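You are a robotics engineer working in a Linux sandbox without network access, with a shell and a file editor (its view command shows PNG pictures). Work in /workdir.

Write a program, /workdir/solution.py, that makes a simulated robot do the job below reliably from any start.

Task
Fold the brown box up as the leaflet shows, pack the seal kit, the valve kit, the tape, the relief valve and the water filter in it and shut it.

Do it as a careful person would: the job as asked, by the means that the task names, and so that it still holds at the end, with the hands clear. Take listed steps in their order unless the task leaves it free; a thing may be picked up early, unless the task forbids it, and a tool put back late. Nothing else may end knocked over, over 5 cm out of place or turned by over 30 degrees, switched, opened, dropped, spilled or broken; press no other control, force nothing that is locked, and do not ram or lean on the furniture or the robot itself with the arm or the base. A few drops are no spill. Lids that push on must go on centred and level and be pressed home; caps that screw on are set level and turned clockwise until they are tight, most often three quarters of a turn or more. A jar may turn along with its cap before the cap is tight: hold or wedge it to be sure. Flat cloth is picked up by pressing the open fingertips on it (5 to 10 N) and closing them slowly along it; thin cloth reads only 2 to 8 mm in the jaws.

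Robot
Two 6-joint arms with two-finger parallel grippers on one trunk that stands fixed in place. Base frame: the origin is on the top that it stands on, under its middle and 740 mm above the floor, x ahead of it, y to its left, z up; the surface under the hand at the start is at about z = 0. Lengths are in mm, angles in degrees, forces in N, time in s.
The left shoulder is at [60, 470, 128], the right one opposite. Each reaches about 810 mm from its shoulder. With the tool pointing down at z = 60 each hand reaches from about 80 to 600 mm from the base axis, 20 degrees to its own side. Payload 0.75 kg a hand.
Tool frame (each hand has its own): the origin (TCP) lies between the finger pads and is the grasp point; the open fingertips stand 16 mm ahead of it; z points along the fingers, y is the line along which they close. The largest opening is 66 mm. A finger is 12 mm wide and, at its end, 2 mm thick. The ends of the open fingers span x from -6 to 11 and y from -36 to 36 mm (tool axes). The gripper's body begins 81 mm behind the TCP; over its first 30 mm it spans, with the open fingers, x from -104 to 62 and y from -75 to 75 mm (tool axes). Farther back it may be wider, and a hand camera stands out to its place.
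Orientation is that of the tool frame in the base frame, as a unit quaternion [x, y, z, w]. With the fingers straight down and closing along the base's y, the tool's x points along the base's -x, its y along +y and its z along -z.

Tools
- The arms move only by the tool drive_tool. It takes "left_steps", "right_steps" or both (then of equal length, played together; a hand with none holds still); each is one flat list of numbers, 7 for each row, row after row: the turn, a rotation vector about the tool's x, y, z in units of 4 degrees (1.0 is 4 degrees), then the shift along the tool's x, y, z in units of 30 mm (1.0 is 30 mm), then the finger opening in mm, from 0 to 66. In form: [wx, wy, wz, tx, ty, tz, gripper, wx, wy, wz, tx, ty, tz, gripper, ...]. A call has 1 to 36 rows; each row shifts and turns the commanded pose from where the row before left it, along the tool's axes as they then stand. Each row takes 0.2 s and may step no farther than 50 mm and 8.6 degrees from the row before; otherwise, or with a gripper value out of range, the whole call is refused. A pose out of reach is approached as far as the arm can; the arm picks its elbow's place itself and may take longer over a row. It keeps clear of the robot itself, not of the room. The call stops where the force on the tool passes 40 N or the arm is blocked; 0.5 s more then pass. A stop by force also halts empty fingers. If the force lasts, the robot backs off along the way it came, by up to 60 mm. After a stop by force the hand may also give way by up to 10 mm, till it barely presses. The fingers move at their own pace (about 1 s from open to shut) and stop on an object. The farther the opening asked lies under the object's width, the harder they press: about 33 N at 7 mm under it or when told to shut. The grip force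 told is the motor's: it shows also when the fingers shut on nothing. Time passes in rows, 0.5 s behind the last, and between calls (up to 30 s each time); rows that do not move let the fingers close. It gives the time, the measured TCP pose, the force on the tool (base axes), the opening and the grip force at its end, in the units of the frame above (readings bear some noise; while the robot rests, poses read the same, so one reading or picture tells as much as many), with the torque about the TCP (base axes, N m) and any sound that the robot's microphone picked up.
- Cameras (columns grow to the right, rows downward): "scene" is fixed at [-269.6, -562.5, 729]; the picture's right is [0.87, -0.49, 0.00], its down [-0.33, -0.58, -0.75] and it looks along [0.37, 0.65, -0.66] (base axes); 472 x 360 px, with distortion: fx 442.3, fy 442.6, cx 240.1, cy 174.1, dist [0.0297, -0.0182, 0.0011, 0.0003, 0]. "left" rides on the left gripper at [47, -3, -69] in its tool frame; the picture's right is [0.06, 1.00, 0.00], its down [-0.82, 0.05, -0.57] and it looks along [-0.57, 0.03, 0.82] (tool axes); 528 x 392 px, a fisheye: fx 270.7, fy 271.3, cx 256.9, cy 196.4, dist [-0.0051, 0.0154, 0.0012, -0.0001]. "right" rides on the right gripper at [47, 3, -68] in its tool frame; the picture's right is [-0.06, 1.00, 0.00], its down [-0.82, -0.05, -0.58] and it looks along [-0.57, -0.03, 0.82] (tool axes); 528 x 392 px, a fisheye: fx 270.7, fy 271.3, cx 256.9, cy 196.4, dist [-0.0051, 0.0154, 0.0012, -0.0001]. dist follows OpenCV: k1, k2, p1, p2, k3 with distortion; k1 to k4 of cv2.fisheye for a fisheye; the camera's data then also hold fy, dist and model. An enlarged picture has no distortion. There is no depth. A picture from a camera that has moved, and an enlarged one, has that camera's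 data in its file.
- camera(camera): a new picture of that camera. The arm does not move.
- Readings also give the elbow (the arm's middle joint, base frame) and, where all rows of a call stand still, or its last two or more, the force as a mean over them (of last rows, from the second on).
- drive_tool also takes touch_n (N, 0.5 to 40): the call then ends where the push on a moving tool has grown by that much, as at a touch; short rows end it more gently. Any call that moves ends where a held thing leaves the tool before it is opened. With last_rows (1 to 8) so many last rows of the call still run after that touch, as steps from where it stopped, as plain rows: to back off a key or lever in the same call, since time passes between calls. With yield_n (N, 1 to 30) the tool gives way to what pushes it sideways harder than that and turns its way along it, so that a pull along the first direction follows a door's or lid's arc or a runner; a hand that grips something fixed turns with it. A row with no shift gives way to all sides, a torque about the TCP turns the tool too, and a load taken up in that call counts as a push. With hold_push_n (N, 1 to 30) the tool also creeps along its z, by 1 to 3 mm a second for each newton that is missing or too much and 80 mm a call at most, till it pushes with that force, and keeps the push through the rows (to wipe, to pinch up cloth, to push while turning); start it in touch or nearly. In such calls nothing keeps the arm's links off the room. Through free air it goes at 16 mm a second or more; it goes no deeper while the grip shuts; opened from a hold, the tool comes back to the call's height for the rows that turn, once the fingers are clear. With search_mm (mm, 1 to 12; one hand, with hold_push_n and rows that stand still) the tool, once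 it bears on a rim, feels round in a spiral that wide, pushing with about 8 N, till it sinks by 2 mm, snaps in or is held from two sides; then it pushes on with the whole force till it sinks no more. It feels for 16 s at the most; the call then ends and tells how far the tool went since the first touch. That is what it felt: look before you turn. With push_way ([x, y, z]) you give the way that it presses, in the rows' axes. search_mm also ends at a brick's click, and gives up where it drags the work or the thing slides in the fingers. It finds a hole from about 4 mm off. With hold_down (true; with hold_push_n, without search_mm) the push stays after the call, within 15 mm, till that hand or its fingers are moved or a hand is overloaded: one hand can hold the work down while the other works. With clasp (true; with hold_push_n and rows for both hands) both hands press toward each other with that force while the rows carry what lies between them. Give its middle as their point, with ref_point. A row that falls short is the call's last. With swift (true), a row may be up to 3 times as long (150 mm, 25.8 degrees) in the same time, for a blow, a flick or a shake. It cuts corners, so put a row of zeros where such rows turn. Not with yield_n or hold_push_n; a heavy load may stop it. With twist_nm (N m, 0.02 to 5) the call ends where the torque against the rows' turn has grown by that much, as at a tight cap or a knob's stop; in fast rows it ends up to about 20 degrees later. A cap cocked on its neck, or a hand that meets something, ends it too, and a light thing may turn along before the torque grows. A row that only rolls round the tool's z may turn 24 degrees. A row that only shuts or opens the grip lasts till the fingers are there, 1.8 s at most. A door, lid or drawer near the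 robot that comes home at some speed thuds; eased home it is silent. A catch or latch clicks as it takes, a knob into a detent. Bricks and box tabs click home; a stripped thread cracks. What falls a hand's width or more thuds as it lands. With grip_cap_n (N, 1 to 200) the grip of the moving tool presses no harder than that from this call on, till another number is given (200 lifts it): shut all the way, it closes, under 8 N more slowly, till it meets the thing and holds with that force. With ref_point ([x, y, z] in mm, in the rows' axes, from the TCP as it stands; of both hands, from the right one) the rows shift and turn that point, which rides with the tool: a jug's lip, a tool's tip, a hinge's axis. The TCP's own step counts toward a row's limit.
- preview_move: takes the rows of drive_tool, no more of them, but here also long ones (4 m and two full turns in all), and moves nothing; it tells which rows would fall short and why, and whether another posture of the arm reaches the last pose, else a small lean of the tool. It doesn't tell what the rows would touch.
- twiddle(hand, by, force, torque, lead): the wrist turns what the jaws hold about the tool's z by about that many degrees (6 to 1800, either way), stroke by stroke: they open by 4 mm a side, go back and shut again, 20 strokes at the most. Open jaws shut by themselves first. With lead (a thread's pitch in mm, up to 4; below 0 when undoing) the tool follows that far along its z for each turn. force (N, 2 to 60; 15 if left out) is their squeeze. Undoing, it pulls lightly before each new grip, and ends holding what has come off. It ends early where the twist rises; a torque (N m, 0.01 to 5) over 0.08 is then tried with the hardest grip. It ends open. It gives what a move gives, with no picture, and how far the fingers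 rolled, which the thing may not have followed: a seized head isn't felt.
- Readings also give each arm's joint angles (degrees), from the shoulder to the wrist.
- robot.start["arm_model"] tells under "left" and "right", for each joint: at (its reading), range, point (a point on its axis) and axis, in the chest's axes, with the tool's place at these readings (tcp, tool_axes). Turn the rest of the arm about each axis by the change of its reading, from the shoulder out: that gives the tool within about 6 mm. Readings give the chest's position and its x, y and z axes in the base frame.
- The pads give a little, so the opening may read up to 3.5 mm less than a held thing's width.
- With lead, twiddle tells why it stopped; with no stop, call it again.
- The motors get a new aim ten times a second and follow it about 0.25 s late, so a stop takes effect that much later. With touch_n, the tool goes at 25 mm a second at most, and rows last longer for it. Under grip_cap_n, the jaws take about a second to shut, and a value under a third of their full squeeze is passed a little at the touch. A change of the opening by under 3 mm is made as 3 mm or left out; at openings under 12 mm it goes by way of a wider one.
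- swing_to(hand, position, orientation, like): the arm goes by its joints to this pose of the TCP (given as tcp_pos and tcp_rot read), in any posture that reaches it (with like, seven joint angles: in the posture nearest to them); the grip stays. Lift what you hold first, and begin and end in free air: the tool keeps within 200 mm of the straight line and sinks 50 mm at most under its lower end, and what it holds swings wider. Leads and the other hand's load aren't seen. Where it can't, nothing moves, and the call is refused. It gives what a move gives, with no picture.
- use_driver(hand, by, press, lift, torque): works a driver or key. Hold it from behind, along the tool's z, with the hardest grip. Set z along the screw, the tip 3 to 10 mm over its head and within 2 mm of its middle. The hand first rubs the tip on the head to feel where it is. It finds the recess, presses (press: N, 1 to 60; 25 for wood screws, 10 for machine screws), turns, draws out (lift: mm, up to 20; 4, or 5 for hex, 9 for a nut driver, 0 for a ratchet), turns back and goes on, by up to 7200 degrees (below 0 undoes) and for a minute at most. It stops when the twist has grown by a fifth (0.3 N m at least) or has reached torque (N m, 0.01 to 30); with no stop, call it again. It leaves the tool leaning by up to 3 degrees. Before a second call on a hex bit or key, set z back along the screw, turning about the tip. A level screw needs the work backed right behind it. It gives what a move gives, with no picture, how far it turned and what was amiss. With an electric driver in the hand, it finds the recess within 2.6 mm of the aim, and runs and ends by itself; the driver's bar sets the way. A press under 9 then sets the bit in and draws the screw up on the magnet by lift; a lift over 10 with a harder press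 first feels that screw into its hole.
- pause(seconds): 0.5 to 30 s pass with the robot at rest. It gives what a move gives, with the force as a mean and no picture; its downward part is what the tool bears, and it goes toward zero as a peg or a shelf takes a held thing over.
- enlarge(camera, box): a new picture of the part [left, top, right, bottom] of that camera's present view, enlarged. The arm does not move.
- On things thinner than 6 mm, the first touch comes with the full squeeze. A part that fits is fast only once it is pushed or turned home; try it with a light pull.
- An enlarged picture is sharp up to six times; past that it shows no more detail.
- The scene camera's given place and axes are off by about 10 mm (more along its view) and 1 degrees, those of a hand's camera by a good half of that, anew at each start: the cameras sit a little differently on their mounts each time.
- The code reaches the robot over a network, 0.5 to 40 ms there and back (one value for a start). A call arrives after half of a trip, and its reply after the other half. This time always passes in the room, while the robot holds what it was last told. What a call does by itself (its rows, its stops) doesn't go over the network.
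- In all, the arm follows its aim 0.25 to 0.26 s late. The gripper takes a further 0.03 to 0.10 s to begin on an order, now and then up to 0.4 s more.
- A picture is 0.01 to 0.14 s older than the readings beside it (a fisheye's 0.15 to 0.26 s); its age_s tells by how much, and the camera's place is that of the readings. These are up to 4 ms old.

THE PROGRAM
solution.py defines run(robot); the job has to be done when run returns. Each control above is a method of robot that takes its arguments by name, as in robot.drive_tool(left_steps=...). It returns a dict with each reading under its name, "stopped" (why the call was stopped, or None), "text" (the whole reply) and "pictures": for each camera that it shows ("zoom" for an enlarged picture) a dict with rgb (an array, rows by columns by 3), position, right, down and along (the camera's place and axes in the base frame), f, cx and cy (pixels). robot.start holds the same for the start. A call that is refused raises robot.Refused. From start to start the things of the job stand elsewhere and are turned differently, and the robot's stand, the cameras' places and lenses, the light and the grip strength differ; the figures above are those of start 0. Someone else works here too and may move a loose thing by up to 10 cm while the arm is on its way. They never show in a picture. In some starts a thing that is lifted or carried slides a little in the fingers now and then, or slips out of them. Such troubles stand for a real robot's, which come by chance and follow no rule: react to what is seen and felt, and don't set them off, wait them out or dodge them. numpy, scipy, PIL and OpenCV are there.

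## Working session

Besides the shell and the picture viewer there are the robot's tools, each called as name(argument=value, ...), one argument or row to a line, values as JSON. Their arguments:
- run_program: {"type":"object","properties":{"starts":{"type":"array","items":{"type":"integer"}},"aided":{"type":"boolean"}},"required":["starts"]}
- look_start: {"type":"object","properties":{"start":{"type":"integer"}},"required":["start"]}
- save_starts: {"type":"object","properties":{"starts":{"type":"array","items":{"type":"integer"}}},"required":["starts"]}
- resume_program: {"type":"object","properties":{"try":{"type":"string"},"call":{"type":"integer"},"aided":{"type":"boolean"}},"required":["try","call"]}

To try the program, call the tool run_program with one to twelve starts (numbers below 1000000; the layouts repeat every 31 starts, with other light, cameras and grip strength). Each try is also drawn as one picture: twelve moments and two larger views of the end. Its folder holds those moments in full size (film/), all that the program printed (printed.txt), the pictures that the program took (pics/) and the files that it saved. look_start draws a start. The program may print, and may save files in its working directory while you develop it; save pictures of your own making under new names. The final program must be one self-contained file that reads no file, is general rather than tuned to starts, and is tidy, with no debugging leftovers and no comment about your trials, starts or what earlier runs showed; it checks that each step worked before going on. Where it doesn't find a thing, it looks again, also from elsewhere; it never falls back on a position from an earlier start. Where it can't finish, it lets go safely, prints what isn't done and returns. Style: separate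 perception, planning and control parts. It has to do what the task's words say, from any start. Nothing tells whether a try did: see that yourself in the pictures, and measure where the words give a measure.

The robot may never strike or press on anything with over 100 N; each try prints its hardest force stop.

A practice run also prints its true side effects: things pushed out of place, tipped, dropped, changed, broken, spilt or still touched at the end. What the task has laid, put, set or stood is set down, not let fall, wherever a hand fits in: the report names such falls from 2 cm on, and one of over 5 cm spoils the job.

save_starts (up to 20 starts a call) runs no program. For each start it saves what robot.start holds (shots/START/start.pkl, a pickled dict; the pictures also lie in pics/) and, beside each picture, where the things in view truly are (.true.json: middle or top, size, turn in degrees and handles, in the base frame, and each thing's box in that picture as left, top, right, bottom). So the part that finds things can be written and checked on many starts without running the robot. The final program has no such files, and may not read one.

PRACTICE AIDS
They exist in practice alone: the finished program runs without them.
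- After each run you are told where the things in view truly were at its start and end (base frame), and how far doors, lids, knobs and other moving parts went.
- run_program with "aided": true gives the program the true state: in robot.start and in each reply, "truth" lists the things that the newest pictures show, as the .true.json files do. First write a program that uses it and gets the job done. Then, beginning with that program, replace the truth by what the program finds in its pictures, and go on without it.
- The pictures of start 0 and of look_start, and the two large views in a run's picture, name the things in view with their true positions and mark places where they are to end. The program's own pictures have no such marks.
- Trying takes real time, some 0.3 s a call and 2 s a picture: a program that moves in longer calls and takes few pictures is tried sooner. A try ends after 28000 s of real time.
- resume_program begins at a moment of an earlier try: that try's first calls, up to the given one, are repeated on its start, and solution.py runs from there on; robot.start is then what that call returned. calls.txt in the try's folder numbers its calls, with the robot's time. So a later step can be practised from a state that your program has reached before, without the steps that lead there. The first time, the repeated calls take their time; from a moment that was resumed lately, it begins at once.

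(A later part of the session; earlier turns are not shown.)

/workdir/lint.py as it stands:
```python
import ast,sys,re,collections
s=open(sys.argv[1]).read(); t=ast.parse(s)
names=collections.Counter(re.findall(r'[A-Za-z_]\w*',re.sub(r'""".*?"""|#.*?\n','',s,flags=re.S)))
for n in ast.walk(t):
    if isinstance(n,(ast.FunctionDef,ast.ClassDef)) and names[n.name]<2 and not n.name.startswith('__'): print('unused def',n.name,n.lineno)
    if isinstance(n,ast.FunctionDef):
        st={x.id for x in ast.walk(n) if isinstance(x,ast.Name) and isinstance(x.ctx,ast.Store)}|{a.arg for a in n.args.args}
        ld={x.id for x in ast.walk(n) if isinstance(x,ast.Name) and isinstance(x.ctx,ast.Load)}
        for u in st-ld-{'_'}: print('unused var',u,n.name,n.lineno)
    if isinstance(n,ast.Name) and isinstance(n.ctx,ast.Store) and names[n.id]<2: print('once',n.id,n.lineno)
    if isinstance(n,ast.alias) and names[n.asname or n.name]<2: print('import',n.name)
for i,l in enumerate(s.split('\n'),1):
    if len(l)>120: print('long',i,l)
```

View /tmp/s821.png

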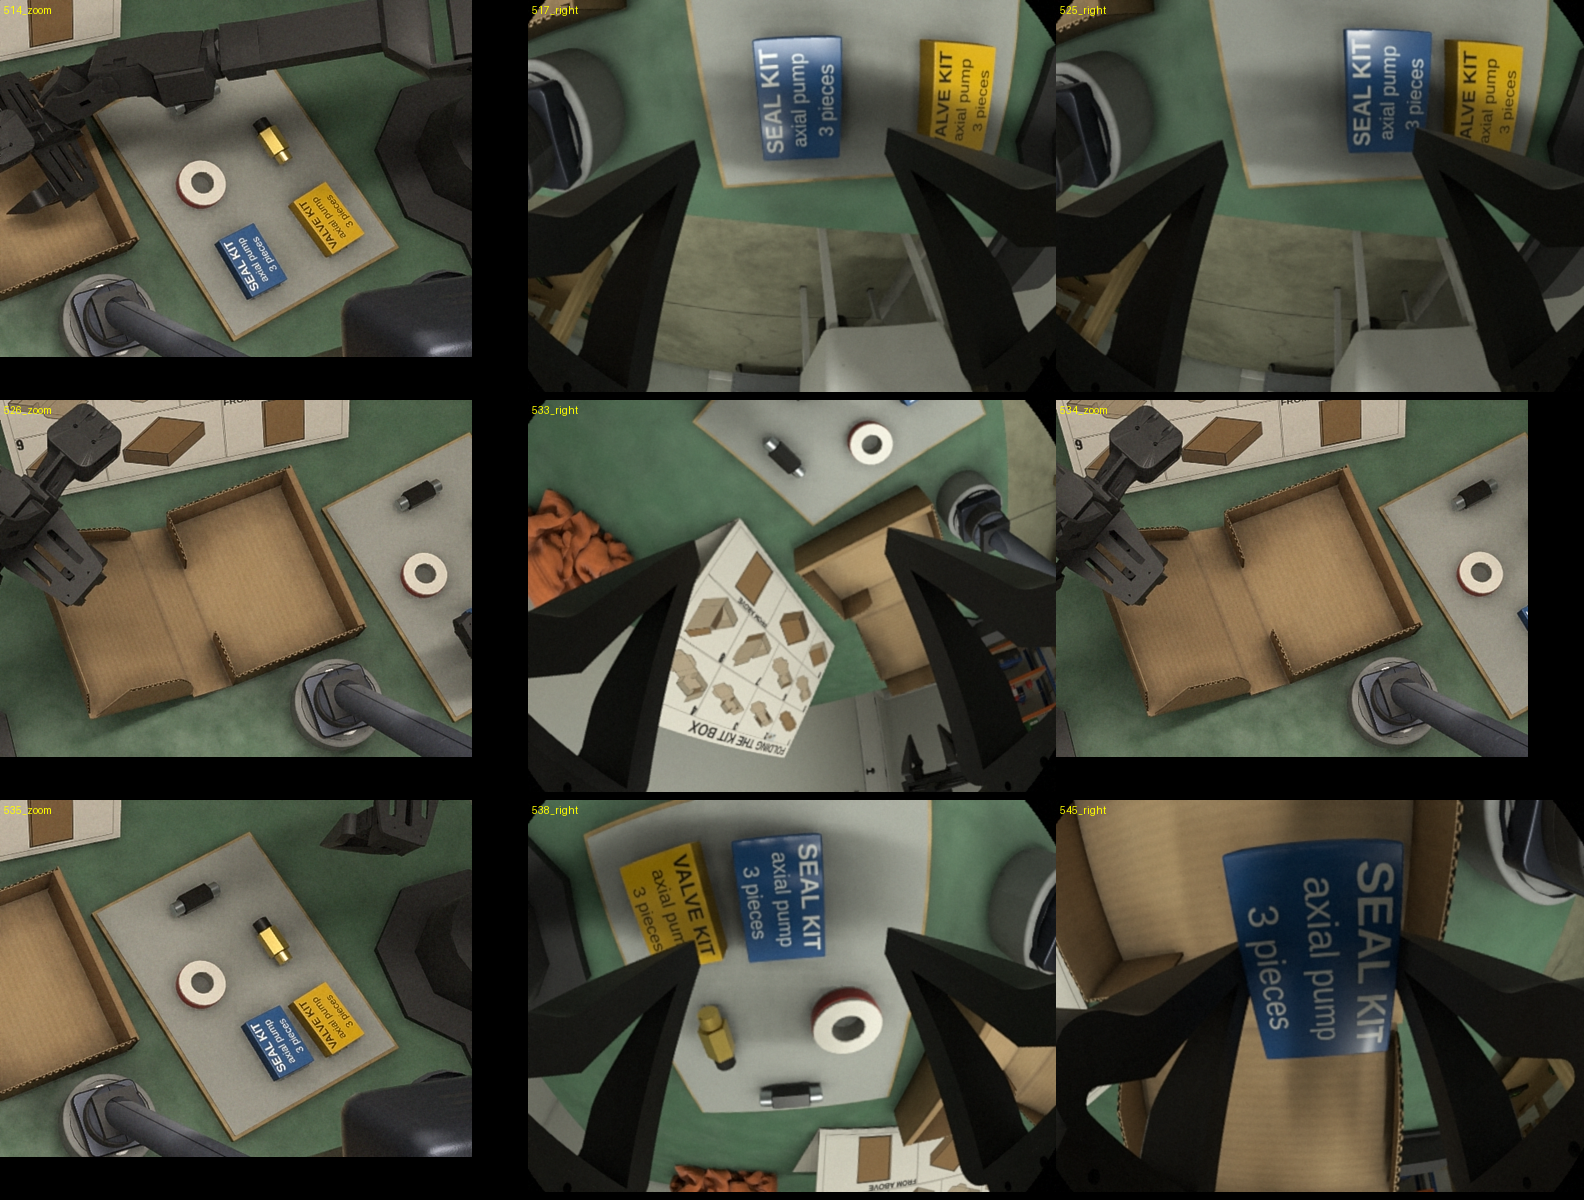

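```bash
cd /workdir; cmp solution.py runs/079_start821/solution.py && echo "same as last run"; python3 lint.py solution.py; python3 -m py_compile solution.py && echo compiles; wc -l solution.py; grep -n -E "\bshow\(|open\(|truth|pickle|imwrite|\.save\(|np\.load" solution.py; grep -n -E "^(import|from) " solution.py; grep -n "print(" solution.py; for d in runs/079_start*; do echo $d $(wc -l < $d/printed.txt) $(tail -1 $d/printed.txt); done
```

```text
same as last run
unused def run 2589
compiles
2604 solution.py
6:import itertools
7:import re
8:from contextlib import suppress
9:from dataclasses import dataclass, field, replace
10:from functools import cached_property, partial
11:from typing import Callable
13:import cv2
14:import numpy as np
15:from scipy.spatial.distance import cdist
16:from scipy.spatial.transform import Rotation
1265:def footprint(name, place, fingers=0.0):
1274:    return -block_distance(footprint(name, place), vec(-89, -66, -99), vec(89, 75, 99)).max()
1280:        points = footprint(name, place, 7)
2580:                print(f"Trying again to {step.name}: {trouble}.")
2599:        print("The box is folded, packed and shut.")
2604:        print(f"Stopped because {trouble}. Not done: {'; '.join(undone)}.")
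runs/079_start716 1 The box is folded, packed and shut.
runs/079_start809 1 The box is folded, packed and shut.
runs/079_start812 2 The box is folded, packed and shut.
runs/079_start815 1 The box is folded, packed and shut.
runs/079_start817 1 The box is folded, packed and shut.
runs/079_start821 2 The box is folded, packed and shut.
runs/079_start825 1 The box is folded, packed and shut.
runs/079_start828 1 The box is folded, packed and shut.
runs/079_start830 1 The box is folded, packed and shut.
runs/079_start832 2 The box is folded, packed and shut.
runs/079_start834 1 The box is folded, packed and shut.
runs/079_start835 1 The box is folded, packed and shut.
```

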